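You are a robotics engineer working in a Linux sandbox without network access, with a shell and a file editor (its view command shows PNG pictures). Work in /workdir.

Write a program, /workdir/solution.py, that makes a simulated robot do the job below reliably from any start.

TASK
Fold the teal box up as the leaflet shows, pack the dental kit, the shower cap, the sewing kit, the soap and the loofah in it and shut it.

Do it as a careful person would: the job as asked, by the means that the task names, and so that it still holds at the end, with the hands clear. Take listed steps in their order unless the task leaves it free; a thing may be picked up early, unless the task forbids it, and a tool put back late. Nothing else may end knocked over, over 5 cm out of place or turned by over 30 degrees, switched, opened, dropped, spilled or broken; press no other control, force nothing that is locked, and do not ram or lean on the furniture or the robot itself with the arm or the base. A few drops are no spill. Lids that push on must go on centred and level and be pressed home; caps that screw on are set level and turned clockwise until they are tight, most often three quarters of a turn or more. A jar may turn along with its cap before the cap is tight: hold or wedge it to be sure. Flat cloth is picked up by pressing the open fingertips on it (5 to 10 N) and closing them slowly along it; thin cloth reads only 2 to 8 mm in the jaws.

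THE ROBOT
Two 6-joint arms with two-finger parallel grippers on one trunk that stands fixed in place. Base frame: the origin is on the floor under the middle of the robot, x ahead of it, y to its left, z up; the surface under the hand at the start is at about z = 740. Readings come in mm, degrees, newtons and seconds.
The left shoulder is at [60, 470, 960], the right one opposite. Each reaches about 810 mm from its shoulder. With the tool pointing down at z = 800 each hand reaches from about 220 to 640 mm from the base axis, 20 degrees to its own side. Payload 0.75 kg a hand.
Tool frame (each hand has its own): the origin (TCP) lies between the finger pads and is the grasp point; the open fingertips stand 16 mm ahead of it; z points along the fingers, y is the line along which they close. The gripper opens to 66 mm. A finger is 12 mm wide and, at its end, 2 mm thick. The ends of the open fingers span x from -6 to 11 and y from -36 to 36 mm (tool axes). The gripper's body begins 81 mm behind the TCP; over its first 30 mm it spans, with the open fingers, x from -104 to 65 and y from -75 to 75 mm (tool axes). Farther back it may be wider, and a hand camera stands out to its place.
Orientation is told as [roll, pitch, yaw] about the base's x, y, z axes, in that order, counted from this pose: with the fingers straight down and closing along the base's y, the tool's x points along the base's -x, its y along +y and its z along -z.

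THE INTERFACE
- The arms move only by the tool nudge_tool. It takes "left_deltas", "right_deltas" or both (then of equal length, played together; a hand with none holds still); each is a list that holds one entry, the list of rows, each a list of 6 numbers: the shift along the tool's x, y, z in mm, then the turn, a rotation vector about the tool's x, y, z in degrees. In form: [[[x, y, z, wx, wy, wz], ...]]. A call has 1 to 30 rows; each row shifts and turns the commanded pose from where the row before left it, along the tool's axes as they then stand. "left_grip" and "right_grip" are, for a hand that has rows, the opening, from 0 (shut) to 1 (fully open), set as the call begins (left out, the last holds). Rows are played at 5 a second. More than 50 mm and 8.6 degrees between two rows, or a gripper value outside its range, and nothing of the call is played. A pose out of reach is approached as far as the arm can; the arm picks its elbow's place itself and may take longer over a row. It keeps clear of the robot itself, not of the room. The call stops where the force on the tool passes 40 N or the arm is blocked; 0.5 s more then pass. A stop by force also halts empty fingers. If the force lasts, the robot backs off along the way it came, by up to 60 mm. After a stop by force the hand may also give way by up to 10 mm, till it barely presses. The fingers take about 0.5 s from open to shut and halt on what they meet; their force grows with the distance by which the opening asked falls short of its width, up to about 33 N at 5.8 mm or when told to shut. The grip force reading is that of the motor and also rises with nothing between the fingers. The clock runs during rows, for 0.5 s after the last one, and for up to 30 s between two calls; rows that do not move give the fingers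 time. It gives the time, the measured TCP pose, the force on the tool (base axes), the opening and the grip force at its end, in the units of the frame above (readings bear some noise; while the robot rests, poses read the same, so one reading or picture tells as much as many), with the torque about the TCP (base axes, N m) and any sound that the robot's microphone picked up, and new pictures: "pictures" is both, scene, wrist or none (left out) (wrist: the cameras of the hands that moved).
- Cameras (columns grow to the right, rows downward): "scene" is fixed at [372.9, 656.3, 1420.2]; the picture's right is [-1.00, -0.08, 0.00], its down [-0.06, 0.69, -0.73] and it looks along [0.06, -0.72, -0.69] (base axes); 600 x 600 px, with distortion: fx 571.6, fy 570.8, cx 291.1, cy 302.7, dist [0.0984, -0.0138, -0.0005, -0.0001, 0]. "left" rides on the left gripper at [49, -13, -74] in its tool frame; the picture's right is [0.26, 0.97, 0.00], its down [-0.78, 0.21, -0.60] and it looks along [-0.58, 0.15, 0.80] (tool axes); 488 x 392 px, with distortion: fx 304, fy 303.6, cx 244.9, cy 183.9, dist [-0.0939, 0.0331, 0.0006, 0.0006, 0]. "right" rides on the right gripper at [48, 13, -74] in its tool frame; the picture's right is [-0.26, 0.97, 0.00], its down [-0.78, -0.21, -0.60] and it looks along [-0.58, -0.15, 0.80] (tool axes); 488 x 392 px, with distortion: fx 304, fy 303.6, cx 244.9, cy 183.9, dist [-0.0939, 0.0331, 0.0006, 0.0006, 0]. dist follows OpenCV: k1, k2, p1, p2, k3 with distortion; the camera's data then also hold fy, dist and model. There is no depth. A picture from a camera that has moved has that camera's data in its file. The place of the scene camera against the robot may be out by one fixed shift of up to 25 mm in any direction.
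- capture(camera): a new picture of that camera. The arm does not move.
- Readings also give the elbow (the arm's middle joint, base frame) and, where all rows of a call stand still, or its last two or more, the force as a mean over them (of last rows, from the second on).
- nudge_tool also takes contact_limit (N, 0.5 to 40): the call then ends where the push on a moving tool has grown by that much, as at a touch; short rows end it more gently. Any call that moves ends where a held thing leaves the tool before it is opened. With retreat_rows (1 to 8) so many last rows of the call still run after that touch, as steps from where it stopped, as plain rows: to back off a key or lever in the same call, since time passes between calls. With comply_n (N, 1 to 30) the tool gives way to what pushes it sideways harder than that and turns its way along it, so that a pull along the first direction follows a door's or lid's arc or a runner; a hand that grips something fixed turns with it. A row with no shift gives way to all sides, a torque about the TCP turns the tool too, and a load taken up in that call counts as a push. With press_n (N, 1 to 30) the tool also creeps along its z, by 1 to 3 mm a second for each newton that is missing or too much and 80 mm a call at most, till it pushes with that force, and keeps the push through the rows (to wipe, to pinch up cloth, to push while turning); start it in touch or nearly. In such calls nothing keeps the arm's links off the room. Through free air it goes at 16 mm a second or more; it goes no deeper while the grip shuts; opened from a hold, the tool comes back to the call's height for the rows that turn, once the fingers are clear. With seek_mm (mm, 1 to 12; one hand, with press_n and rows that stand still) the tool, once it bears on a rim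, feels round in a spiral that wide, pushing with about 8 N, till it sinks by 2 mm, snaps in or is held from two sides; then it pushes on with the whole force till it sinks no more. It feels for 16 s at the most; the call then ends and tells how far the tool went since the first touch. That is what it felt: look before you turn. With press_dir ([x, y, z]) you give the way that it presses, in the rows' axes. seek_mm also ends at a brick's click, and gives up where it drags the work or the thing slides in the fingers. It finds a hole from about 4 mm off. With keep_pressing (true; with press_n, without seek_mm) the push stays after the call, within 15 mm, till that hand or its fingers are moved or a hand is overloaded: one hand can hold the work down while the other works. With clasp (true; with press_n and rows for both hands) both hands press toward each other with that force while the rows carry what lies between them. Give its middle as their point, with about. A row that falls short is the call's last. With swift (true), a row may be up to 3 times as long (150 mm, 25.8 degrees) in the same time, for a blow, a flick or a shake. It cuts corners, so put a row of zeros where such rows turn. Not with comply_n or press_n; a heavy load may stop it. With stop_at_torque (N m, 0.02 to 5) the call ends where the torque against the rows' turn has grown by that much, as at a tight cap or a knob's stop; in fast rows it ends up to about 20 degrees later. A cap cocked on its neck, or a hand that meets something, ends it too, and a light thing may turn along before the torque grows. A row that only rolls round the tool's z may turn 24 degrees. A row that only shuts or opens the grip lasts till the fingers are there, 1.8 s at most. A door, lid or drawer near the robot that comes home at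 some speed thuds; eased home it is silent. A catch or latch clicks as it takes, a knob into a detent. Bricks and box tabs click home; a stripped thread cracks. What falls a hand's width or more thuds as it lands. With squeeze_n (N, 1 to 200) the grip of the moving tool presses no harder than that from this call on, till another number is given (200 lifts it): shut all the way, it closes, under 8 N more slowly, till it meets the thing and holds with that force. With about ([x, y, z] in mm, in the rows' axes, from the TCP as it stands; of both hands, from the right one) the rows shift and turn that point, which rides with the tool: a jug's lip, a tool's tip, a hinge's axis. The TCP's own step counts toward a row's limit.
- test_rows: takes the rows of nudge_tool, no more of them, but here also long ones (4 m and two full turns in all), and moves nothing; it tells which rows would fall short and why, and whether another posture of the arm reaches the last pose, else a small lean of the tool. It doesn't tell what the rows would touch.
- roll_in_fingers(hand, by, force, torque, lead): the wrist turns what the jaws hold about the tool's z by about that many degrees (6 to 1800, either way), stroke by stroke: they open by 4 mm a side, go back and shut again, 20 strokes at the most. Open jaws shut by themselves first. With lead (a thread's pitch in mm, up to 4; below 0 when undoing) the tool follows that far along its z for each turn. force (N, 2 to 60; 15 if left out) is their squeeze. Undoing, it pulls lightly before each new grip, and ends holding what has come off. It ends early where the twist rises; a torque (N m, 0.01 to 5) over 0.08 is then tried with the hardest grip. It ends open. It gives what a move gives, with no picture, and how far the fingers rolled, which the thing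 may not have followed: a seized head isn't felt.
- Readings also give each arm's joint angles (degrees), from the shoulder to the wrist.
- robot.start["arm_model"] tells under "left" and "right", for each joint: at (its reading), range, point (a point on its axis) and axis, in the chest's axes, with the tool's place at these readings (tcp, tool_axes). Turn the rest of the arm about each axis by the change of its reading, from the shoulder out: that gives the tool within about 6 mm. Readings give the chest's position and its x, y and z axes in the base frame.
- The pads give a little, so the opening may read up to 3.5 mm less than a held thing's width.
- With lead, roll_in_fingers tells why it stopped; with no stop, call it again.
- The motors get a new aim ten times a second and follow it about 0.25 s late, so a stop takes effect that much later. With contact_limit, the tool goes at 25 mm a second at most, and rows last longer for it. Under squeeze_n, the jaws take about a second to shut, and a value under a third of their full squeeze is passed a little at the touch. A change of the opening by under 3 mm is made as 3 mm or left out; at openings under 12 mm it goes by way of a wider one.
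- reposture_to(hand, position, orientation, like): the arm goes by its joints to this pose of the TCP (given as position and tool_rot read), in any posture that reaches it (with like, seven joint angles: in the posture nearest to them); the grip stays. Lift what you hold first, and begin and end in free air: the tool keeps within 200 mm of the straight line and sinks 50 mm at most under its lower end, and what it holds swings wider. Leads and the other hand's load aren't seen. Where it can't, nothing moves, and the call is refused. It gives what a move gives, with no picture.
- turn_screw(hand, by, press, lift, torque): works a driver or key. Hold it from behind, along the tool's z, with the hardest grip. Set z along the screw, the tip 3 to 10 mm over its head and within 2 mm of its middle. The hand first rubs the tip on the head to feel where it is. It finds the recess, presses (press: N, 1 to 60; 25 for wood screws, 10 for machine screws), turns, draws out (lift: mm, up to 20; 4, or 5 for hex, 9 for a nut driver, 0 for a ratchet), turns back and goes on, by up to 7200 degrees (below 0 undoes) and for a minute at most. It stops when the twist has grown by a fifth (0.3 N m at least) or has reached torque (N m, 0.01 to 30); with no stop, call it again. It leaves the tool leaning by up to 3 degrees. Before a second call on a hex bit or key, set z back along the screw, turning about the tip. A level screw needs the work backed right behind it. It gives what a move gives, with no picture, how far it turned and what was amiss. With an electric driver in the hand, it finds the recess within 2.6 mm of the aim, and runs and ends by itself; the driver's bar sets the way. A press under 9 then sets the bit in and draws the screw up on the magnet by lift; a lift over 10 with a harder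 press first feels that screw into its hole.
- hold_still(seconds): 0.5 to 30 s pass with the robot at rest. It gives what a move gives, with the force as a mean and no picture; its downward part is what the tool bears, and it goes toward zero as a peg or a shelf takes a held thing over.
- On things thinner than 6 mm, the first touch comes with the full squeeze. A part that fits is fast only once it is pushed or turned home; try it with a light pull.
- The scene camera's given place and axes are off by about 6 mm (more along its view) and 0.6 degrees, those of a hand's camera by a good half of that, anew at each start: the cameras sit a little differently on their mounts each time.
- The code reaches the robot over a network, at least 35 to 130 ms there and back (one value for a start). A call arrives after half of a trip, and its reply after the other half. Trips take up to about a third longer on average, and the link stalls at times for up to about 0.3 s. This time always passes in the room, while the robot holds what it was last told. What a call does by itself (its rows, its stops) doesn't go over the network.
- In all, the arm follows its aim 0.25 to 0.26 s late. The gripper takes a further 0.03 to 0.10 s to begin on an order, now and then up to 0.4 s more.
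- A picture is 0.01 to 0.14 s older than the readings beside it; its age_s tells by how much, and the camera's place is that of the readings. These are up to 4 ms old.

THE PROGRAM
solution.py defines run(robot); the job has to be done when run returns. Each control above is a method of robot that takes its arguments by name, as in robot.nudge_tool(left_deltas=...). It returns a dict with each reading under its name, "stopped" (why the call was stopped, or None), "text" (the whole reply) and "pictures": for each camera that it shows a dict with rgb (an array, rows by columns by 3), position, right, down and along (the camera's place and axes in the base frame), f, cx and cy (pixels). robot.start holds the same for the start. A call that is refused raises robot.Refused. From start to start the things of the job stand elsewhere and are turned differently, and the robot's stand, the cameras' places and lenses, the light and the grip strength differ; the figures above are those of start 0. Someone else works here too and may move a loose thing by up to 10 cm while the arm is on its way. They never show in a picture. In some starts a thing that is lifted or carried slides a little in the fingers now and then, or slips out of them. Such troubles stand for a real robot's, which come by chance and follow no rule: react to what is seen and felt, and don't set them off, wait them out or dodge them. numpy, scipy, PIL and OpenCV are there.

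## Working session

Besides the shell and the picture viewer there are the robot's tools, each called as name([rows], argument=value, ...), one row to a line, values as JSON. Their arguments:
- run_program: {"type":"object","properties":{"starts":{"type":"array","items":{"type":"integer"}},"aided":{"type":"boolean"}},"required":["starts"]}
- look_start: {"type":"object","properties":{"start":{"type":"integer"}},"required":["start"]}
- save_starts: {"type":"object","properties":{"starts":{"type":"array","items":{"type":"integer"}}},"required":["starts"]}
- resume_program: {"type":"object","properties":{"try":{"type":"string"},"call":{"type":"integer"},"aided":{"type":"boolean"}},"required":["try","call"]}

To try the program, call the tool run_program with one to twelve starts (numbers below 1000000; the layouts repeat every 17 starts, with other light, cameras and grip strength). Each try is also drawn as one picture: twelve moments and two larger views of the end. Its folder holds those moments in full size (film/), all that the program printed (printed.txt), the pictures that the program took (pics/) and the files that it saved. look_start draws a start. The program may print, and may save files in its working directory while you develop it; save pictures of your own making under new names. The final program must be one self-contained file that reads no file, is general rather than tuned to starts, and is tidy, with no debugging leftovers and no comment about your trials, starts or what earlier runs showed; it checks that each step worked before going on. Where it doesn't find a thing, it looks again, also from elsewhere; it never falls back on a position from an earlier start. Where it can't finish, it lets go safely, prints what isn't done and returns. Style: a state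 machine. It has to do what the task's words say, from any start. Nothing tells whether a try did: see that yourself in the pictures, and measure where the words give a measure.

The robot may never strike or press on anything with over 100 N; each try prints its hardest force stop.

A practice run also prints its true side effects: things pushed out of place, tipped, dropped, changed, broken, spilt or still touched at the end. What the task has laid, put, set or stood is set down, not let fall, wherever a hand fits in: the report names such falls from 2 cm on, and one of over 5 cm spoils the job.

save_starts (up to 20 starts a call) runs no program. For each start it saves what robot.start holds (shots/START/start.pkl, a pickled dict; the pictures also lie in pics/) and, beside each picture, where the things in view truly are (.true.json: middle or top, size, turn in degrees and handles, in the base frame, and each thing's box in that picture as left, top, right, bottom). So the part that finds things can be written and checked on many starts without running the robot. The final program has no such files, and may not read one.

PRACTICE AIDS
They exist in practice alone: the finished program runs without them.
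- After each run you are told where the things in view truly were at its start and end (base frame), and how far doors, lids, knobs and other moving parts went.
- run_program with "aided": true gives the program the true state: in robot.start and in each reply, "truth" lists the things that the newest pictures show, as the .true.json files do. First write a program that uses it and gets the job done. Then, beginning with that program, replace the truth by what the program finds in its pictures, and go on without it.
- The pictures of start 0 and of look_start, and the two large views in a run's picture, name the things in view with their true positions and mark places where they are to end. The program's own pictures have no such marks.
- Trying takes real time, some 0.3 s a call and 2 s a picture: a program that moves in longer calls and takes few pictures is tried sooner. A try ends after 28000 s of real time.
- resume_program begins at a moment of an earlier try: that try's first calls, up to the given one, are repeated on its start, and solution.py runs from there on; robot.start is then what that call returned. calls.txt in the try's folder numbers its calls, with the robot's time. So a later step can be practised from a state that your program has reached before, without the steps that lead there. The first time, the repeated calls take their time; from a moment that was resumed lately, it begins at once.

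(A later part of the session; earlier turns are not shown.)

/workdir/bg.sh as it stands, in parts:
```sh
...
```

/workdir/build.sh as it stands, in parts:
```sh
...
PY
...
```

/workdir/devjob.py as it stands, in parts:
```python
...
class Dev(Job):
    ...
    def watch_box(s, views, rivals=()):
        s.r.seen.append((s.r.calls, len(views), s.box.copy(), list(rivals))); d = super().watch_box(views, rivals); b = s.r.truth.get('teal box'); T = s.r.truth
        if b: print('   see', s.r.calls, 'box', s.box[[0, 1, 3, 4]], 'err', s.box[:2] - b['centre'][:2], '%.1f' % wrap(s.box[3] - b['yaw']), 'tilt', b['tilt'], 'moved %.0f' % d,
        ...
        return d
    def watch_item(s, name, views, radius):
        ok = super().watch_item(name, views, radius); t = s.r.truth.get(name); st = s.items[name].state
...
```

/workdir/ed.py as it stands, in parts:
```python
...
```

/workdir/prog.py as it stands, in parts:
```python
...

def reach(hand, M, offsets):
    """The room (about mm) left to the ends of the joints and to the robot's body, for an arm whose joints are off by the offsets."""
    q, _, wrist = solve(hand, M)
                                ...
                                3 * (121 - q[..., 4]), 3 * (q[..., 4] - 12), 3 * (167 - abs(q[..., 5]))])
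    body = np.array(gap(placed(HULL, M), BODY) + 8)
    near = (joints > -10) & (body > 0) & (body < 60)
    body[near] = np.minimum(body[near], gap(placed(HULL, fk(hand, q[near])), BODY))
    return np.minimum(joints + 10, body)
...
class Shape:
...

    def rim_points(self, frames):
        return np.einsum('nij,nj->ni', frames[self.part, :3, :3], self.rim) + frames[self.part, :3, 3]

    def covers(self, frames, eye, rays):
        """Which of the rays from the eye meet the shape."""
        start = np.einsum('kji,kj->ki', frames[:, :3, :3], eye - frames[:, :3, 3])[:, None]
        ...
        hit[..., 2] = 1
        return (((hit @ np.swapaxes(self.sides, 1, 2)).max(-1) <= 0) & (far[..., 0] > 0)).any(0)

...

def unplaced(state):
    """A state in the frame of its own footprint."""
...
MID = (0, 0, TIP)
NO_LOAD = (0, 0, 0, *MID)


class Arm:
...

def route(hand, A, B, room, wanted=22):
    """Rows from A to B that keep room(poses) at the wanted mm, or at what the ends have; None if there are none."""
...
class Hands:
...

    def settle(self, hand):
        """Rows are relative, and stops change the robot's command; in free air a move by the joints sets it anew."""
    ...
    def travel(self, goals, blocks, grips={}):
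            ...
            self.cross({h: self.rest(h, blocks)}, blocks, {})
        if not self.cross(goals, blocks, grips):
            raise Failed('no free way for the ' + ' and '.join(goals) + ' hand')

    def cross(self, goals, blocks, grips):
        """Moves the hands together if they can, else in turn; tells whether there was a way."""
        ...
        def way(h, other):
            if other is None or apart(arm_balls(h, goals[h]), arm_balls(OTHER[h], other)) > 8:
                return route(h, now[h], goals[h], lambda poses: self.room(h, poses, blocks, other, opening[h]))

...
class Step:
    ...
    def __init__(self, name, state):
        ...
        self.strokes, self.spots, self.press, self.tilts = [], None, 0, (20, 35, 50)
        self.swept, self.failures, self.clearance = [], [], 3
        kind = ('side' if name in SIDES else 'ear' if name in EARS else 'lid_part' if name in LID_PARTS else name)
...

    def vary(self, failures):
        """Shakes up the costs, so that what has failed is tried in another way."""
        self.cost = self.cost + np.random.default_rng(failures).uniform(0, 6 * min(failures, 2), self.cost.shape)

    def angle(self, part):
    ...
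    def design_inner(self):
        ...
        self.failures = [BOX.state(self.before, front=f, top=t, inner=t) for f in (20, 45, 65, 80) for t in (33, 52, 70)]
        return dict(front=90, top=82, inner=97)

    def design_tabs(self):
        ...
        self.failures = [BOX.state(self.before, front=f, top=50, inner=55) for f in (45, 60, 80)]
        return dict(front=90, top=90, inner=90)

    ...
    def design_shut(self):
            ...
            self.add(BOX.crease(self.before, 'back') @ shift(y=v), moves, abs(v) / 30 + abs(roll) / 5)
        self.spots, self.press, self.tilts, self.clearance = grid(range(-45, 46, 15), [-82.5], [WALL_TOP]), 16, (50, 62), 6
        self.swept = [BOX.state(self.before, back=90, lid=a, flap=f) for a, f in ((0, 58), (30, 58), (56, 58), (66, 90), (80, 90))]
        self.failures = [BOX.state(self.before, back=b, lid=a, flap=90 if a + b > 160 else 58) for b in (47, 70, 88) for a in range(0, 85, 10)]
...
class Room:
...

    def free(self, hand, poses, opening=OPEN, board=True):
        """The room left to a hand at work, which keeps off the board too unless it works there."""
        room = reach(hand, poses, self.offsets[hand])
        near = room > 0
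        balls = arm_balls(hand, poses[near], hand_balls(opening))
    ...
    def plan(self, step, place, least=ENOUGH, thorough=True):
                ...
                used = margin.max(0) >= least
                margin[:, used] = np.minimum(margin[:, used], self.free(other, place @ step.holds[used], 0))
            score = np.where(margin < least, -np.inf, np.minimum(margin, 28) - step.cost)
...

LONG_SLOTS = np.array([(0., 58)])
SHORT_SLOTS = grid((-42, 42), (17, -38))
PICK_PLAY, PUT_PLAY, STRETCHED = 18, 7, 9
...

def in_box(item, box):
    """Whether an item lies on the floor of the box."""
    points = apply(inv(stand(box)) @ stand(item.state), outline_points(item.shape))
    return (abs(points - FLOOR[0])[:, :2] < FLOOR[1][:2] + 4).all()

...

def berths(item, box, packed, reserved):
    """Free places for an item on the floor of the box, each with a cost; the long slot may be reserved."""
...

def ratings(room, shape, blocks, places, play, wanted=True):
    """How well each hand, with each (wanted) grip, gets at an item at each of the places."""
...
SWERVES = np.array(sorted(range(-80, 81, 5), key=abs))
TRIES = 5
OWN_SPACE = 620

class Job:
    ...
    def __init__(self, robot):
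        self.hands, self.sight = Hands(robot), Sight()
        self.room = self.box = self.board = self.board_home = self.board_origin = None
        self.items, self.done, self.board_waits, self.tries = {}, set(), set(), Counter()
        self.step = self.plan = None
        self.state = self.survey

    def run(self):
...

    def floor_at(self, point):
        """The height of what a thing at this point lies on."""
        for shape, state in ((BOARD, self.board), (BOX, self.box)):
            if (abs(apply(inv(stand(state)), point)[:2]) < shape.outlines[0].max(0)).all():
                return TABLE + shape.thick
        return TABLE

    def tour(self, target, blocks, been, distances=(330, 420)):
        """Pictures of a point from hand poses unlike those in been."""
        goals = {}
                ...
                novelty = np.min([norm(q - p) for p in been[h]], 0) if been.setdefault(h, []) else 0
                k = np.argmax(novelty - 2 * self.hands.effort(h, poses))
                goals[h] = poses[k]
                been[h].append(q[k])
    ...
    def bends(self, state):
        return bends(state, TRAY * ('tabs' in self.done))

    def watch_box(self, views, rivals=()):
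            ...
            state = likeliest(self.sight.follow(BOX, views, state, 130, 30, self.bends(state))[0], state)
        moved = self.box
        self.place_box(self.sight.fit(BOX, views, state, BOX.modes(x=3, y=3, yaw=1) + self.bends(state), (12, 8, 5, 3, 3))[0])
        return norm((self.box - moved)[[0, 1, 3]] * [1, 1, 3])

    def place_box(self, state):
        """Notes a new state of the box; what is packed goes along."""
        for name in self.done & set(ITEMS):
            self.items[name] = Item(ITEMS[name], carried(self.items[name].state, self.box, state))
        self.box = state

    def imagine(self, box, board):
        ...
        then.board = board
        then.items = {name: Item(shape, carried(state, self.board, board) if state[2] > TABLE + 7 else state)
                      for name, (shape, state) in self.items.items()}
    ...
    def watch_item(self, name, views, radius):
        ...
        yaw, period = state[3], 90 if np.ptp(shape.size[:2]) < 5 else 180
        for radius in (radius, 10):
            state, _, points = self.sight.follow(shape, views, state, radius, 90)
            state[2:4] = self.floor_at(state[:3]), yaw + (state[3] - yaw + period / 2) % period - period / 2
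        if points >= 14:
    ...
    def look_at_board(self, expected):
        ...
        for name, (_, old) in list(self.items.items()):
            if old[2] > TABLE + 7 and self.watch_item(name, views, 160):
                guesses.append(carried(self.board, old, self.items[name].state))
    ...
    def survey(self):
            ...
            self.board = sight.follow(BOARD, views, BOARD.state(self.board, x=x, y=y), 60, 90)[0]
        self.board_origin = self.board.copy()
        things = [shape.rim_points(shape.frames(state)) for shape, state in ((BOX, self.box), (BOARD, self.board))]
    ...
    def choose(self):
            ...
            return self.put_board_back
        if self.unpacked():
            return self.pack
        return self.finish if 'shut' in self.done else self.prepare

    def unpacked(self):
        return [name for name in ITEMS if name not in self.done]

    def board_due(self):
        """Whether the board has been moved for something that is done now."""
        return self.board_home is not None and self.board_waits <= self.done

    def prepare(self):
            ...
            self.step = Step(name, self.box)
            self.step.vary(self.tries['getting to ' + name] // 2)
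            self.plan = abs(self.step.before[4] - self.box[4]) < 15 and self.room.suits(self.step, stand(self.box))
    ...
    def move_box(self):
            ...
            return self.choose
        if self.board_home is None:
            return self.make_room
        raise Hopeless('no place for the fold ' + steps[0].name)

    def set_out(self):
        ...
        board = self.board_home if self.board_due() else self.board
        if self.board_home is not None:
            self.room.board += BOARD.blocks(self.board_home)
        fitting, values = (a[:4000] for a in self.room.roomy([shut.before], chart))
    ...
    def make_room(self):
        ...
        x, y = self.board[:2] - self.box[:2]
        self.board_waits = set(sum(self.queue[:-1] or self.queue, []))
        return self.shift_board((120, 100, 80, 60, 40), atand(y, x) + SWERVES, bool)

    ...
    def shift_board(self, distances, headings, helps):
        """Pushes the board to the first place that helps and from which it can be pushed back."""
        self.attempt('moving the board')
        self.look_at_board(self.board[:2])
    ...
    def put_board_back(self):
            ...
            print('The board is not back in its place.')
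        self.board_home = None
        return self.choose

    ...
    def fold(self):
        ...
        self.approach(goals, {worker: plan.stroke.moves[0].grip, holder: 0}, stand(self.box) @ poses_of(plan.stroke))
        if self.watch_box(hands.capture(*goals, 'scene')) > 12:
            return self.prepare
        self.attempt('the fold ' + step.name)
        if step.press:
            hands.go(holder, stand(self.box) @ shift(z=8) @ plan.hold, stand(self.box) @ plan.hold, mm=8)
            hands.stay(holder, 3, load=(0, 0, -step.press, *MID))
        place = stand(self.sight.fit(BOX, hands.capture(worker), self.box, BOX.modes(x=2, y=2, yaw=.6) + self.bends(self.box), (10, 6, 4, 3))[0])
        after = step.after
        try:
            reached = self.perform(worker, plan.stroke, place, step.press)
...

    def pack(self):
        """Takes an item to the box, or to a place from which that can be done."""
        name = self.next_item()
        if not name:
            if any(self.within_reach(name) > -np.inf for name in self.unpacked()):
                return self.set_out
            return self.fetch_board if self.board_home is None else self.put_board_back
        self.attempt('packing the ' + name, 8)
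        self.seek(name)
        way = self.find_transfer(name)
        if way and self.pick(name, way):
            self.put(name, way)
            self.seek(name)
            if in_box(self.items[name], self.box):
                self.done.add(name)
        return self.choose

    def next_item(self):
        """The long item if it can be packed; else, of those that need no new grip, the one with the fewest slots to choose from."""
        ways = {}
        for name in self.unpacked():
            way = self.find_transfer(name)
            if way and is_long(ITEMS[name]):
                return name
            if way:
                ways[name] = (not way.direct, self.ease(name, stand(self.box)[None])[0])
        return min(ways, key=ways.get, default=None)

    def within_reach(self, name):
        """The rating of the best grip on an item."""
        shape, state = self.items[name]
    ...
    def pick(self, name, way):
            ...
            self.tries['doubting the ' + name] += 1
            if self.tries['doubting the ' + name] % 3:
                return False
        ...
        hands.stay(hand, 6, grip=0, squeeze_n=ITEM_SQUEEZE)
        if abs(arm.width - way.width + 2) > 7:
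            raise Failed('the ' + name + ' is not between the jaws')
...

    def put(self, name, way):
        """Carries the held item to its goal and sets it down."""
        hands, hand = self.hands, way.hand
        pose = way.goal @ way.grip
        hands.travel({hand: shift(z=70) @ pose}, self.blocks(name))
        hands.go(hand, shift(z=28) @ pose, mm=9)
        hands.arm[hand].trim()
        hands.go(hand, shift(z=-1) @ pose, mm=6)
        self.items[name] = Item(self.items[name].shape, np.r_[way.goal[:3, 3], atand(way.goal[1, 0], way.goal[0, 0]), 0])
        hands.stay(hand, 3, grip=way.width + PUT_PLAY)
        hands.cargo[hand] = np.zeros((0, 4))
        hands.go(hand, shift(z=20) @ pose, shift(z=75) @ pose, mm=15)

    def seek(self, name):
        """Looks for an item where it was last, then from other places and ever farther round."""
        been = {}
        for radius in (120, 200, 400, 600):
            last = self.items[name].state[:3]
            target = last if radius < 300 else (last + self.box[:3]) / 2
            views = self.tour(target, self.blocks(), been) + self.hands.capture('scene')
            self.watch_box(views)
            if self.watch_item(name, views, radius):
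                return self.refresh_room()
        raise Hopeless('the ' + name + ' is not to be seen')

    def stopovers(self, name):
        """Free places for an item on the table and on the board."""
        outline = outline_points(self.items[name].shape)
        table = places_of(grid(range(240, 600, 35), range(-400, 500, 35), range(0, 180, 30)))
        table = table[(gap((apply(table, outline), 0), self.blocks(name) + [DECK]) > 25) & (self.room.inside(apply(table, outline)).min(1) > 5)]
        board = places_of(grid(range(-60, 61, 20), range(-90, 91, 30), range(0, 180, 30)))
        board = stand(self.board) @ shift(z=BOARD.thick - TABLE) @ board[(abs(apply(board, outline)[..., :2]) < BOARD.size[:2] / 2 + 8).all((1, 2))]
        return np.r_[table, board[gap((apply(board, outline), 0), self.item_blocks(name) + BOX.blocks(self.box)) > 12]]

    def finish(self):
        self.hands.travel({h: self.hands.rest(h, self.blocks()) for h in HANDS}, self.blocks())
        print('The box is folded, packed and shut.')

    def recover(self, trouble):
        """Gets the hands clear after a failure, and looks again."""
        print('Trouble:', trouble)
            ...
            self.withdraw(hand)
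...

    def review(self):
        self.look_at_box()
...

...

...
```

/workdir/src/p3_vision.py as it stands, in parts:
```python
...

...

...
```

```bash
cd /workdir && cat > e2.py <<'EOF'
from ed import *
# --- holder's command lies below its pose
sub('p1', 'def reach(hand, M, offsets):\n    """The room (about mm) left to the ends of the joints and to the robot\'s body, for an arm whose joints are off by the offsets."""',
 'def reach(hand, M, offsets, sunk=0):\n    """The room (about mm) left to the ends of the joints and to the robot\'s body.\n\n    The joints are off by the offsets, and the command of a hand that presses is sunk below its pose.\n    """',
 'gap(placed(HULL, M), BODY) + 8)', 'gap(placed(HULL, shift(z=-sunk) @ M), BODY) + 8)',
 'gap(placed(HULL, fk(hand, q[near])), BODY))', 'gap(placed(HULL, shift(z=-sunk) @ fk(hand, q[near])), BODY))')
sub('p6', 'def free(self, hand, poses, opening=OPEN, board=True):', 'def free(self, hand, poses, opening=OPEN, board=True, sunk=0):',
 'room = reach(hand, poses, self.offsets[hand])\n', 'room = reach(hand, poses, self.offsets[hand], sunk)\n',
 'self.free(other, place @ step.holds[used], 0))', 'self.free(other, place @ step.holds[used], 0, sunk=12))',
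# --- shut
 '''self.swept, self.failures, self.clearance = [], [], 3''', '''self.swept, self.failures, self.clearance, self.share = [], [], 3, .8''',
 '''    def vary(self, failures):
        """Shakes up the costs, so that what has failed is tried in another way."""
        self.cost = self.cost + np.random.default_rng(failures).uniform(0, 6 * min(failures, 2), self.cost.shape)
''', '''    def vary(self, failures, slips):
        """Has what has failed tried in another way, and a hand that has slipped off the front wall stand farther in."""
        self.cost = self.cost + np.random.default_rng(failures).uniform(0, 6 * min(failures, 2), self.cost.shape)
        if self.name == 'shut':
            self.holds = shift(y=min(slips, 3)) @ self.holds
''',
 '''        self.spots, self.press, self.tilts, self.clearance = grid(range(-45, 46, 15), [-82.5], [WALL_TOP]), 16, (50, 62), 6
''', '''        self.spots, self.press, self.tilts = grid(range(-45, 46, 15), [-80], [WALL_TOP]), 18, (50, 62)
        self.clearance, self.share = 4.5, .45
''',
 'return dict(front=90, top=82, inner=97)', 'return dict(dict.fromkeys(TRAY, 90), top=82, inner=97)',
 'return dict(front=90, top=90, inner=90)', 'return dict.fromkeys(TRAY, 90)')
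# --- hidden rim points
sub('p2', '''    def covers(self, frames, eye, rays):
        """Which of the rays from the eye meet the shape."""''', '''    def covers(self, frames, eye, rays, within=np.inf):
        """Which of the rays from the eye meet the shape, within so many of their lengths."""''',
 '& (far[..., 0] > 0)).any(0)', '& (far[..., 0] > 0) & (far[..., 0] < within)).any(0)')
sub('p3', '''for camera, prior in self.PRIOR.items()}
''', '''for camera, prior in self.PRIOR.items()}
        self.screen = None
''', '''    def match(self, judge,''', '''    def unscreened(self, shape, eye, points):
        """Which of these points of an item are not hidden by the box, whose frames are the screen."""
        if shape not in ITEMS.values():
            return np.ones(len(points), bool)
        return ~BOX.covers(self.screen, eye, points - eye, .995)

    def match(self, judge,''',
 '''                found, at, normal = view.edges(shape.paint, pose, points[n], out, search)
                seen.append((n[found], at, normal))
''', '''                shown = self.unscreened(shape, pose[:3, 3], points[n] + 2 * out)
                found, at, normal = view.edges(shape.paint, pose, points[n[shown]], out[shown], search)
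                seen.append((n[shown][found], at, normal))
''',
 '''            weight = np.clip((pose[2, 3] - TABLE - 50) / 220, .2, 1) ** 2
''', '''            level = pose[:3, 3] + rays * (states[0][2] + shape.thick - pose[2, 3]) / np.minimum(rays[:, 2:], -.01)
            weight = np.clip((pose[2, 3] - TABLE - 50) / 220, .2, 1) ** 2 * self.unscreened(shape, pose[:3, 3], level)
''')
# --- ways
sub('p4', '''        if not self.cross(goals, blocks, grips):
            raise''', '''        if not any(self.cross(goals, blocks, grips, wanted) for wanted in BERTHS):
            raise'''.replace('BERTHS', 'LEEWAYS'),
 'def route(hand, A, B, room, wanted=22):', 'def route(hand, A, B, room, wanted):',
 'def cross(self, goals, blocks, grips):', 'def cross(self, goals, blocks, grips, wanted=LEEWAYS[0]):',
 'blocks, other, opening[h]))', 'blocks, other, opening[h]), wanted)',
 'NO_LOAD = (0, 0, 0, *MID)\n', 'NO_LOAD = (0, 0, 0, *MID)\nLEEWAYS = (22, 13, 6)\n')
# --- berths
sub('p7', 'np.array([(0., 58)])', 'np.array([(0., 60)])', '(17, -38))', '(15, -42))')
block('p7', 'def berths(', 'def ratings(', '''def leeway(item, box, packed, places):
    """The room around an item at these places in the box."""
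    points = apply(places, outline_points(item.shape))
    walls = (FLOOR[1][:2] - abs(apply(inv(stand(box)), points) - FLOOR[0])[..., :2]).min((1, 2))
    return np.minimum(walls, gap((points, 0), packed))


def berths(item, box, packed, reserved):
    """Free places for an item on the floor of the box, each with a cost; the long slot may be reserved."""
    slots = LONG_SLOTS if is_long(item.shape) else SHORT_SLOTS
    offsets = grid(range(-12, 13, 6), range(-12, 13, 3), range(0, 360, 90))
    if len(slots) == 1:
        offsets = grid((-10, 0, 10), (-10, -6, -3, 0, 3), (0, 180))
    elif reserved:
        packed = packed + [(stand(box) @ shift(*LONG_SLOTS[0]), np.array([75., 24, 30]))]
    x, y, yaw = np.concatenate([offsets + [*slot, 0] for slot in slots]).T
    places = stand(box) @ shift(x, y, 3) @ rot('z', yaw)
    clear = leeway(item, box, packed, places)
    cost = np.tile(norm(offsets[:, :2]), len(slots)) * .8 + 8 * (yaw % 180 > 0) - np.minimum(clear, 8) + y / (4 if reserved else -40)
    return places[clear >= 4], cost[clear >= 4]


def piles(item, box, packed):
    """Places for an item on top of those that lie on the floor of the box, each with a cost."""
    tops = np.array([pose @ shift(z=half[2]) for pose, half in packed if pose[2, 3] - half[2] < TABLE + 4]).reshape(-1, 1, 4, 4)
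    places = (tops @ rot('z', np.arange(0, 360, 30))).reshape(-1, 4, 4)
    clear = leeway(item, box, packed, places)
    return places[clear >= 4], -np.minimum(clear, 20)[clear >= 4] / 3


''')
sub('p7', '"""Whether an item lies on the floor of the box."""', '"""Whether an item lies within the box, clear of where wings and flap go."""')
# --- the job
sub('p8', 'TRIES = 5\n', "TRIES = 8\nSLIPPED = 'the box has slipped from under the fingers'\n",
 "raise Failed('the box has slipped from under the fingers')", "self.tries[SLIPPED] += 1\n                raise Failed(SLIPPED)",
 "self.step.vary(self.tries['getting to ' + name] // 2)", "self.step.vary(self.tries['getting to ' + name] // 2, self.tries[SLIPPED])",
 '''    def floor_at(self, point):
        """The height of what a thing at this point lies on."""
        for shape, state in ((BOARD, self.board), (BOX, self.box)):
            if (abs(apply(inv(stand(state)), point)[:2]) < shape.outlines[0].max(0)).all():
                return TABLE + shape.thick
        return TABLE
''', '''    def floor_at(self, point, name):
        """The height of what an item at this point lies on."""
        packed = [item for other, item in self.items.items() if other != name and other in self.done and item.state[2] < TABLE + 4]
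        under = [state[2] + shape.thick for shape, state in [(BOARD, self.board), (BOX, self.box)] + packed if shape.bears(state, point)]
        return max(under, default=TABLE)
''',
 '''    def tour(self, target, blocks, been, distances=(330, 420)):
        """Pictures of a point from hand poses unlike those in been."""''', '''    def tour(self, target, blocks, been, distances=(330, 420), steep=False):
        """Pictures of a point from hand poses unlike those in been; steep ones look into the box."""''',
 '''                k = np.argmax(novelty - 2 * self.hands.effort(h, poses))
''', '''                slant = np.degrees(np.arccos(-(poses @ self.hands.mount[h])[:, 2, 2]))
                k = np.argmax(novelty - 2 * self.hands.effort(h, poses) - steep * slant)
''',
 '''        return bends(state, TRAY * ('tabs' in self.done))
''', '''        latched = state[BOX.index('front')] == 90 and (self.hands.clicks or 'tabs' in self.done)
        return bends(state, TRAY if latched else [])

    def check_box(self, views):
        """Whether these views agree that the box lies where it was seen last."""
        state = self.sight.follow(BOX, views, self.box, 130, 30)[0]
        here, there = self.sight.agreement(BOX, views, [self.box, state])
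        return norm((state - self.box)[[0, 1, 3]] * [1, 1, 3]) < 20 or there < here + max(.15 * abs(here), 15)
''',
 '''        moved = self.box
''', '', '''        return norm((self.box - moved)[[0, 1, 3]] * [1, 1, 3])
''', '',
 '''        for name in self.done & set(ITEMS):
            self.items[name] = Item(ITEMS[name], carried(self.items[name].state, self.box, state))
''', '''        for name, (shape, place) in self.items.items():
            if BOX.bears(self.box, place[:3]):
                self.items[name] = Item(shape, carried(place, self.box, state))
''',
 "if state[2] > TABLE + 7 else state)", "if BOARD.bears(self.board, state[:3]) else state)",
 "if old[2] > TABLE + 7 and self.watch_item", "if BOARD.bears(self.board, old[:3]) and self.watch_item",
 '''        for radius in (radius, 10):
            state, _, points''', '''        self.sight.screen = BOX.frames(self.box)
        for radius in (radius, 10):
            state, _, points''', 'self.floor_at(state[:3]),', 'self.floor_at(state[:3], name),',
 "self.room = self.box = self.board = self.board_home = self.board_origin = None\n        self.items, self.done, self.board_waits, self.tries = {}, set(), set(), Counter()",
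 "self.room = self.box = self.board = self.board_home = self.board_waits = None\n        self.items, self.done, self.tries = {}, set(), Counter()",
 "self.board_origin = self.board.copy()", "self.board_home = self.board.copy()",
 "return self.board_home is not None and self.board_waits <= self.done", "return self.board_waits is not None and self.board_waits <= self.done",
 '''        if self.board_home is None:
            return self.make_room
        raise Hopeless('no place for the fold ' + steps[0].name)
''', '''        return self.make_room
''',
 '''        if self.board_home is not None:
            self.room.board +=''', '''        if self.board_waits is not None:
            self.room.board +=''',
 '''        self.board_waits = set(sum(self.queue[:-1] or self.queue, []))
''', '''        self.board_waits = set(sum(self.queue[:-1] or self.queue, [])) | (self.board_waits or set())
''',
 "                self.board_home = self.board_origin\n", "",
 "        self.board_home = None\n", "        self.board_waits = None\n",
 "self.attempt('moving the board')", "self.attempt('moving the board', 5)",
 '''        if self.watch_box(hands.capture(*goals, 'scene')) > 12:
            return self.prepare
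''', '''        if not self.check_box(hands.capture(*goals, 'scene')):
            return self.review
''',
 '''            hands.go(holder, stand(self.box) @ shift(z=8) @ plan.hold, stand(self.box) @ plan.hold, mm=8)
''', '''            hands.go(holder, stand(self.box) @ shift(z=9) @ plan.hold, mm=8)
            hands.arm[holder].trim()
            hands.go(holder, stand(self.box) @ plan.hold, mm=8)
''',
 '''        place = stand(self.sight.fit(BOX, hands.capture(worker), self.box, BOX.modes(x=2, y=2, yaw=.6) + self.bends(self.box), (10, 6, 4, 3))[0])
        after = step.after
''', '''        close = self.sight.fit(BOX, hands.capture(worker), self.box, BOX.modes(x=2, y=2, yaw=.6) + self.bends(self.box), (10, 6, 4, 3))[0]
        place, after = stand(close if norm((close - self.box)[[0, 1, 3]] * [1, 1, 2]) < 5 else self.box), step.after
''',
 "self.tries['recovering'] > 20", "self.tries['recovering'] > 30",
 "share, clicks = .45 if slippery(hold) else .8, hands.clicks", "share, clicks = .45 if slippery(hold) else self.step.share, hands.clicks",
 '''        before = stand(self.box)
        if self.watch_box(hands.capture(hand, 'scene')) > 12:
            raise Failed('the box has moved')
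        hands.go(hand, stand(self.box) @ inv(before) @ path[0], mm=12)
''', '''        if not self.check_box(hands.capture(hand, 'scene')):
            raise Failed('the box has moved')
        hands.go(hand, path[0], mm=12)
''',
 '''        hands.go(hand, path[1], mm=6, load=(*push * way[:2], -press, *MID))
        hands.go(hand, *path[1:], mm=10)
''', '''        for _ in range(3):
            ahead = path[np.argmin(norm(path[:-1, :3, 3] - arm.aim[:3, 3])) + 1:]
            with contextlib.suppress(Blocked):
                hands.go(hand, ahead[0], mm=6, load=(*push * way[:2], -press, *MID))
                hands.go(hand, *ahead, mm=10)
                break
''',
 '''        if self.unpacked():
            return self.pack
        return self.finish if 'shut' in self.done else self.prepare
''', '''        if self.unpacked():
            return self.pack
        if 'inspection' not in self.done:
            return self.inspect
        return self.finish if 'shut' in self.done else self.prepare
''')
sub('p2', '''    def rim_points(self, frames):''', '''    def bears(self, state, point):
        """Whether a point lies over the first part."""
        return (abs(apply(inv(stand(state)), point)[:2]) < self.outlines[0].max(0)).all()

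    def rim_points(self, frames):''')
block('p8', '    def pack(self):', '    def next_item(', '''    def pack(self):
        """Takes an item to the box, or to a place from which that can be done."""
        name = self.next_item()
        if not name:
            inside = {name for name in self.unpacked() if in_box(self.items[name], self.box, 12)}
            if inside:
                self.done |= inside
                return self.choose
            if any(self.within_reach(name) > -np.inf for name in self.unpacked()):
                return self.set_out
            return self.fetch_board if self.board_waits is None else self.put_board_back
        self.attempt('packing the ' + name, 10)
        self.seek(name)
        way = self.find_transfer(name)
        if way and self.pick(name, way):
            self.put(name, way)
            self.seek(name)
            if in_box(self.items[name], self.box, 4):
                self.done.add(name)
        return self.choose

    def inspect(self):
        """Looks whether all items are still in the box before it is shut."""
        views = self.tour(self.box[:3], self.blocks(), {}, steep=True) + self.hands.capture('scene')
        self.watch_box(views)
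        astray = {name for name in ITEMS if self.watch_item(name, views, 120) and not in_box(self.items[name], self.box, 12)}
        self.done = self.done - astray if astray else self.done | {'inspection'}
        return self.choose

''')
sub('p7', 'def in_box(item, box):', 'def in_box(item, box, slack):', '< FLOOR[1][:2] + 4).all()', '< FLOOR[1][:2] + slack).all()')
sub('p8', "if self.tries['doubting the ' + name] % 3:", "if self.tries['doubting the ' + name] % 2:",
 "if abs(arm.width - way.width + 2) > 7:", "if not -13 < arm.width - way.width < 5:")
block('p8', '    def put(self, name, way):', '    def stopovers(', '''    def put(self, name, way):
        """Carries the held item to its goal or, failing that, back to where it was, and sets it down."""
        hands, hand = self.hands, way.hand
        shape, state = self.items[name]
        for goal in (way.goal, way.goal, stand(state)):
            pose = goal @ way.grip
            with contextlib.suppress(Blocked):
                if any(hands.cross({hand: shift(z=70) @ pose}, self.blocks(name), {}, wanted) for wanted in LEEWAYS):
                    if goal is not way.goal or not way.direct or self.check_box(hands.capture(hand, 'scene')):
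                        break
            if not hands.laden(hand):
                break
        else:
            raise Failed('no free way for the ' + name)
        if not hands.laden(hand):
            self.items[name] = Item(shape, np.r_[hands.arm[hand].pose()[:2, 3], TABLE, state[3:]])
            raise Failed('the ' + name + ' has slipped out')
        self.items[name] = Item(shape, np.r_[goal[:3, 3], atand(goal[1, 0], goal[0, 0]), 0])
        hands.go(hand, shift(z=28) @ pose, mm=9)
        hands.arm[hand].trim()
        hands.go(hand, shift(z=-1) @ pose, mm=6)
        hands.stay(hand, 3, grip=way.width + PUT_PLAY)
        hands.cargo[hand] = np.zeros((0, 4))
        hands.go(hand, shift(z=20) @ pose, shift(z=75) @ pose, mm=15)

    def seek(self, name):
        """Looks for an item where it was last, then from other places and ever farther round."""
        been = {}
        for radius in (120, 200, 400, 600):
            last = self.items[name].state[:3]
            boxed = BOX.bears(self.box, last)
            views = self.tour(last if radius < 300 else (last + self.box[:3]) / 2, self.blocks(), been, steep=boxed) + self.hands.capture('scene')
            if boxed:
                self.watch_box(views)
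            elif not self.check_box(views):
                self.look_at_box()
            if self.watch_item(name, views, radius):
                return self.refresh_room()
        raise Hopeless('the ' + name + ' is not to be seen')

''')
sub('p4', '''    def settle(self, hand):''', '''    def laden(self, hand):
        return len(self.cargo[hand]) > 0 and self.arm[hand].width > 10

    def settle(self, hand):''')
sub('p8', '''        """Opens a hand a little and lifts it clear, whatever it was doing."""
        arm = self.hands.arm[hand]
''', '''        """Sets down what a hand holds, opens it a little and lifts it clear, whatever it was doing."""
        arm = self.hands.arm[hand]
        if self.hands.laden(hand):
            height = apply(arm.pose(), self.hands.cargo[hand][:, :3])[:, 2].min() - TABLE - 12
            with contextlib.suppress(Blocked):
                self.hands.go(hand, shift(z=-height) @ arm.pose(), mm=6, contact_limit=20)
''',
'''    def review(self):
        self.look_at_box()
''', '''    def review(self):
        self.look_at_box()
        if self.board_waits is not None:
            self.look_at_board(self.board[:2])
''')
sub('devjob.py', "d = super().watch_box(views, rivals); b", "old = s.box; super().watch_box(views, rivals); d = norm((s.box - old)[[0, 1, 3]] * [1, 1, 3]); b",
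 "list(rivals)));", "list(rivals), 'look'));",
 "    def watch_item(", "    def check_box(s, views):\n        s.r.seen.append((s.r.calls, len(views), s.box.copy(), [], 'check')); ok = super().check_box(views)\n        if not ok: print('the box seems moved')\n        return ok\n    def watch_item(")
sub('vb.py', "yield c, j, [v for k in caps for v in views_at(L, k)], rivals, err", "yield c, j, [v for k in caps for v in views_at(L, k)], rivals or kind == ['look'] and [box], err",
  "j.check_box(V)", "bool(j.check_box(V))")
EOF
python3 e2.py && ./build.sh && grep -n "board_home\|board_origin\|watch_box" dream.py fake.py src/* | cut -c1-170; cat dream.py
```

```text
dream.py:37:        s.room = Room(desk(n), np.array([*LEAF[n][:2], TABLE, LEAF[n][2]]), s.offs); s.refresh_room(); s.board_origin = s.board.copy()
src/p8_job.py:16:        self.room = self.box = self.board = self.board_home = self.board_waits = None
src/p8_job.py:80:    def watch_box(self, views, rivals=()):
src/p8_job.py:111:        self.watch_box(views, rivals)
src/p8_job.py:171:        self.board_home = self.board.copy()
src/p8_job.py:239:        board = self.board_home if self.board_due() else self.board
src/p8_job.py:241:            self.room.board += BOARD.blocks(self.board_home)
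src/p8_job.py:299:        self.push_board(self.board_home[:2], 15)
src/p8_job.py:300:        if norm(self.board[:2] - self.board_home[:2]) > 40:
src/p8_job.py:380:        self.watch_box(views)
src/p8_job.py:470:                self.watch_box(views)
"""The state machine on a kinematic robot with ideal perception and ideal folds."""
import os, sys, time, pickle, traceback
import prog
from prog import *
from fake import Fake
from world import BOX as BX, BOARD as BD, LEAF, desk
np.set_printoptions(precision=0, suppress=True, linewidth=200)
LAY = pickle.load(open('layouts.pkl', 'rb'))
Arm.setpoint = lambda s, M, load: fk(s.name, ik(s.name, M) - s.offsets)
Hands.capture = lambda s, *c: (setattr(s.robot, 'pics', s.robot.pics + len(c)), [])[1]
Sight.fit = lambda s, shape, views, state, *a: (state, 0, 999)
Sight.follow = lambda s, shape, views, state, *a: (state.copy(), 0, 999)
Sight.agreement = lambda s, shape, views, states: np.zeros(len(states))
class Robot(Fake):
    pics = 0
    def nudge_tool(s, **k):
        r = super().nudge_tool(**k)
        for h in HANDS:
            if k.get(h + '_grip') == 0:
                s.w[h] = 2.5
                if k.get('squeeze_n') == ITEM_SQUEEZE:
                    it = min(s.job.items.values(), key=lambda i: norm(i.state[:3] - s.job.hands.arm[h].aim[:3, 3]))
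                    s.w[h] = it.shape.size[int(abs(stand(it.state)[:3, 1] @ s.cmd[h][:3, 1]) > .7)] - 2
            s.low = min(getattr(s, 'low', 99), reach(h, s.cmd[h], 0))
            if reach(h, s.cmd[h], 0) < 8: s.job.say('LOW%.0f' % reach(h, s.cmd[h], 0))
        s.clicks = 1
        return dict(s.reply(), text='click')
class Dream(Job):
    def survey(s):
        rng = np.random.default_rng(s.n); s.offs = {h: rng.uniform(-1, 1, 6) * [1.4, .3, .4, 2.7, 3.3, 3.5] * (s.n > 16) for h in HANDS}
        for h in HANDS: s.hands.arm[h].offsets = s.offs[h]; s.hands.arm[h].aim = s.hands.arm[h].pose()
        n = s.n % 17; s.box = BOX.state(x=BX[n][0], y=BX[n][1], yaw=BX[n][2]); s.board = BOARD.state(x=BD[n][0], y=BD[n][1], yaw=BD[n][2])
        for name, shape in ITEMS.items():
            t = LAY[n][1].get(name)
            if t: s.items[name] = Item(shape, shape.state(x=t['centre'][0], y=t['centre'][1], z=748, yaw=t['yaw']))
            else: s.done.add(name); s.say('NO ' + name)
        s.room = Room(desk(n), np.array([*LEAF[n][:2], TABLE, LEAF[n][2]]), s.offs); s.refresh_room(); s.board_origin = s.board.copy()
        return s.choose
    def choose(s):
        if set(sum(STAGES, [])) <= s.done and not getattr(s, 'kept', 0):
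            s.kept = 1; st = s.state; s.state = s.step = s.plan = None; pickle.dump(s, open('/workdir/dreams/%d.pkl' % s.n, 'wb')); s.state = st
        return super().choose()
    def say(s, t): s.log.append(t)
    def push_board(s, goal, tol): s.say('board%s' % (goal - s.board[:2])); super().push_board(goal, tol); s.say('left%.0f' % norm(goal - s.board[:2]))
    def slide_along(s, hand, path, press, push):
        super().slide_along(hand, path, press, push); s.say('%s:%s%.0f' % ('drag' if press > 5 else 'push', hand[0], np.degrees(np.arccos(-path[0][2, 2]))))
        if press < 5:
            d = path[-1][:2, 3] - path[0][:2, 3]; d *= 1 - 12 / norm(d); s.board[:2] += d
            for it in s.items.values(): it.state[:2] += d * (it.state[2] > 747)
    def move_box(s):
        r = super().move_box(); s.say('->%s' % s.box[[0, 1, 3, 4]]); return r
    def set_out(s):
        r = super().set_out(); s.say('=>%s' % s.box[[0, 1, 3]]); return r
    def fold(s):
        s.say('%s:%s%.0f' % (''.join(w[0] for w in s.step.name.split('_')), s.plan.hand[0].upper(), s.plan.margin)); return super().fold()
    def put(s, n, way):
        super().put(n, way); s.say(n[:2] + ':' + way.hand[0] + '%.0f' % np.degrees(np.arccos(-way.grip[2, 2] * .99999)) + ('' if in_box(s.items[n], s.box) else '~'))
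    def pinch_along(s, hand, path): s.say(hand[0] + '>'); super().pinch_along(hand, path)
    def recover(s, t): s.say('TROUBLE(%s)' % t); return super().recover(t)
if __name__ == '__main__':
    import io, contextlib
    for n in map(int, sys.argv[1:]):
        r = Robot(n % 17); t = time.time(); j = Dream(r); r.job = j; j.n = n
        if os.environ.get('PACK'): j = pickle.load(open('/workdir/dreams/%d.pkl' % n, 'rb')); r = j.hands.robot; j.state = j.choose
        j.log = []
        try:
            with contextlib.redirect_stdout(io.StringIO()): j.run()
        except Exception: traceback.print_exc()
        print(n, ' '.join(j.log).replace('. ', ' ').replace('.]', ']').replace('  ', ' '), '| DONE' if 'shut' in j.done else '| FAIL', 'sim %.0f calls %d pics %d cpu %.0f low %.0f' % (r.t, r.calls // 2, r.pics, time.time() - t, r.low), flush=True)
```

```bash
cd /workdir && cat > e3.py <<'EOF'
from ed import *
sub('p2', '''def unplaced(state):''', '''def offset(first, second):
    """About how far (mm) two states of a thing lie from one another."""
    return norm((first - second)[[0, 1, 3]] * [1, 1, 2])


def unplaced(state):''')
sub('p8', "if BOX.bears(self.box, place[:3]):", "if BOX.bears(self.box, place[:3]) and not BOARD.bears(self.board, place[:3]):",
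 '''        """Whether these views agree that the box lies where it was seen last."""
''', '''        """Whether these views agree that the box lies where it was seen last; one place is doubted only once."""
''',
 '''        return norm((state - self.box)[[0, 1, 3]] * [1, 1, 3]) < 20 or there < here + max(.15 * abs(here), 15)
''', '''        if offset(state, self.box) < 20 or there < here + max(.15 * abs(here), 15) or offset(self.doubted, self.box) < 10:
            return True
        self.doubted = self.box
        return False
''', "norm((close - self.box)[[0, 1, 3]] * [1, 1, 2]) < 5", "offset(close, self.box) < 5",
 "        self.step = self.plan = None\n", "        self.step = self.plan = None\n        self.doubted = BOX.state()\n")
sub('dream.py', 's.board_origin', 's.board_home', 'in_box(s.items[n], s.box)', 'in_box(s.items[n], s.box, 4)')
sub('vb.py', "j.box = box;", "j.box = box; j.doubted = BOX.state();")
EOF
python3 e3.py && ./build.sh && cat vi.py && (time python3 vb.py 079 | grep -E 'MOVED|start|look') 2>&1 | cut -c1-150
```

```text
"""offline check of item tracking: every single hand picture in which an item is near the middle"""
import sys, glob, rec, devjob, ov
from tv import *
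shown = {}; rng = np.random.default_rng(0)
for d in sys.argv[1:]:
    L = rec.load(d, False); J = ov.job_near(d, 0); S = J['sight']; T = {}; res = []; first = None
    for l in L:
        T.update({t['name']: t for t in l[3].get('truth') or []})
        if l[0] <= J['calls']: first = dict(T); continue
        if not l[3]['pictures'] or 'scene' in l[3]['pictures']: continue
        v = ov.views_at(L, l[0])[0]; P = S.pose(v)
        for n, shape in ITEMS.items():
            t = T[n]; st = shape.state(x=t['centre'][0], y=t['centre'][1], z=t['centre'][2] - shape.size[2] / 2, yaw=t['yaw'])
            st[:2] += np.median([J['items'][k][:2] - first[k]['centre'][:2] for k in ITEMS], 0)
            at = v.project(P, st[None, :3])[0]; far = norm(st[:3] - P[:3, 3])
            if abs(at - [244, 170]).max() > 150 or far > 450 or st[2] > 750 or (far > 220 and rng.random() < .6): continue
            g = st + np.r_[rng.normal(size=2) * 3, 0, rng.normal() * 2, 0]
            s, _, pts = S.follow(shape, [v], g, 120, 90); s, _, pts = S.follow(shape, [v], s, 10, 90)
            if (pts < 14 and far < 220 or pts >= 14 and norm(s[:2] - st[:2]) > 9) and (n, int(far) // 8) not in shown: shown[n, int(far) // 8] = [draw(S, v, [(shape, s)]), draw(S, v, [(shape, st)], shape.paint)]; print(l[0], n, pts, v.camera)
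            res.append((far < 220, pts >= 14, norm(s[:2] - st[:2]), abs((s[3] - st[3] + 45) % 90 - 45), abs(wrap(2 * (s[3] - st[3]))) > 90, l[0], n))
    for close in (1, 0):
        R = [r for r in res if r[0] == close]; ok = [r for r in R if r[1]]
        if ok: print(d, 'close' if close else 'far', len(R), 'seen', len(ok), 'err50/90', np.percentile([r[2] for r in ok], [50, 90]), 'yaw', np.percentile([r[3] for r in ok], [50, 90]), 'quad', sum(r[4] for r in ok), 'bad', [(r[5], r[6][:2], round(r[2]), round(r[3])) for r in ok if r[2] > 7 or r[3] > 6][:6])
if shown: tile(sum(list(shown.values())[-6:], []), 4, .75)
numpy/_core/fromnumeric.py:3860: RuntimeWarning: Mean o
  return _methods._mean(a, axis=axis, dtype=dtype,
numpy/_core/_methods.py:144: RuntimeWarning: invalid va
  ret = ret.dtype.type(ret / rcount)
079_start0 n 63 mid [-1.2 -1.9 -0.5] look [1.4 2.4] check [1.6 3.2] 32s
079_start1 n 48 mid [ 2.1 -0.1  0.2] look [0.7 1.5] check [1.4 2.2] 24s
079_start10 n 71 mid [ 4.  -0.4  0.1] look [2.2 4.8] check [2.7 9.2] 28s
   336 look 3 -> 9  
   351 look 4 -> 7  
079_start13 n 56 mid [-1.3  0.5  0.1] look [1.5 2.6] check [1.6 2.6] 28s
   295 look 6 -> 5  
079_start2 n 0 mid nan look [0. 0.] check [0. 0.] 0s
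079_start3 n 48 mid [ 0.7 -2.9 -0.7] look [2.3 4.4] check [2.5 4.8] 23s
   279 look 2 -> 6  
   315 look 3 -> 6  
079_start6 n 65 mid [-1.2 -0.3  0.3] look [ 1.  10.1] check [1.5 9.7] 32s
   315 look 11 -> 10  
   371 look 8 -> 10 lfe-20 
   426 look 13 -> 18  
   807 look 1 -> 10  
079_start9 n 5 mid [ 1.2 -0.5 -0.1] look [0.6 0.6] check [0.6 0.6] 3s

real	1m32.410s
user	2m48.467s
sys	0m0.538s
```

```bash
cd /workdir && echo '{"troubles": 8, "folds": 5, "real": 3600}' > cfg.json && WAIT=1 ./bg.sh 21 20
```

```text
21 r:L28 l:R27 lfe:R28 rbe:L28 l> ->[389 62 -28  0] rfe:R28 lbe:L28 f:R28 i:R18 t:L28 l> ->[373 -2 -10  0] b:R28 l> ->[501 -98 26 36] rw:L28 lw:R28 f:L28 l> =>[341 -34 -34] de:r0 sh:r0 se:r0 so:r0 lo:r0 s:L18 | DONE sim 705 calls 387 pics 165 cpu 129 low 18
20 r:L28 l> ->[365 177 76  0] l:R28 l> ->[365 177 70  0] rfe:L23 ->[365 177 70  0] board[ 61 -104] push:r15 left1 l> ->[413 65 46  0] lfe:R28 rbe:L28 lbe:L28 l> ->[349 65 22  0] f:R28 i:R28 t:R28 b:R28 l> ->[525 -63 46 36] rw:L28 lw:R27 f:L28 l> =>[317 33  4] board[-60 103] push:r15 left1 de:r24 sh:r24 so:r12 se:r0 lo:r0 s:L18 | DONE sim 784 calls 428 pics 187 cpu 131 low 14
```

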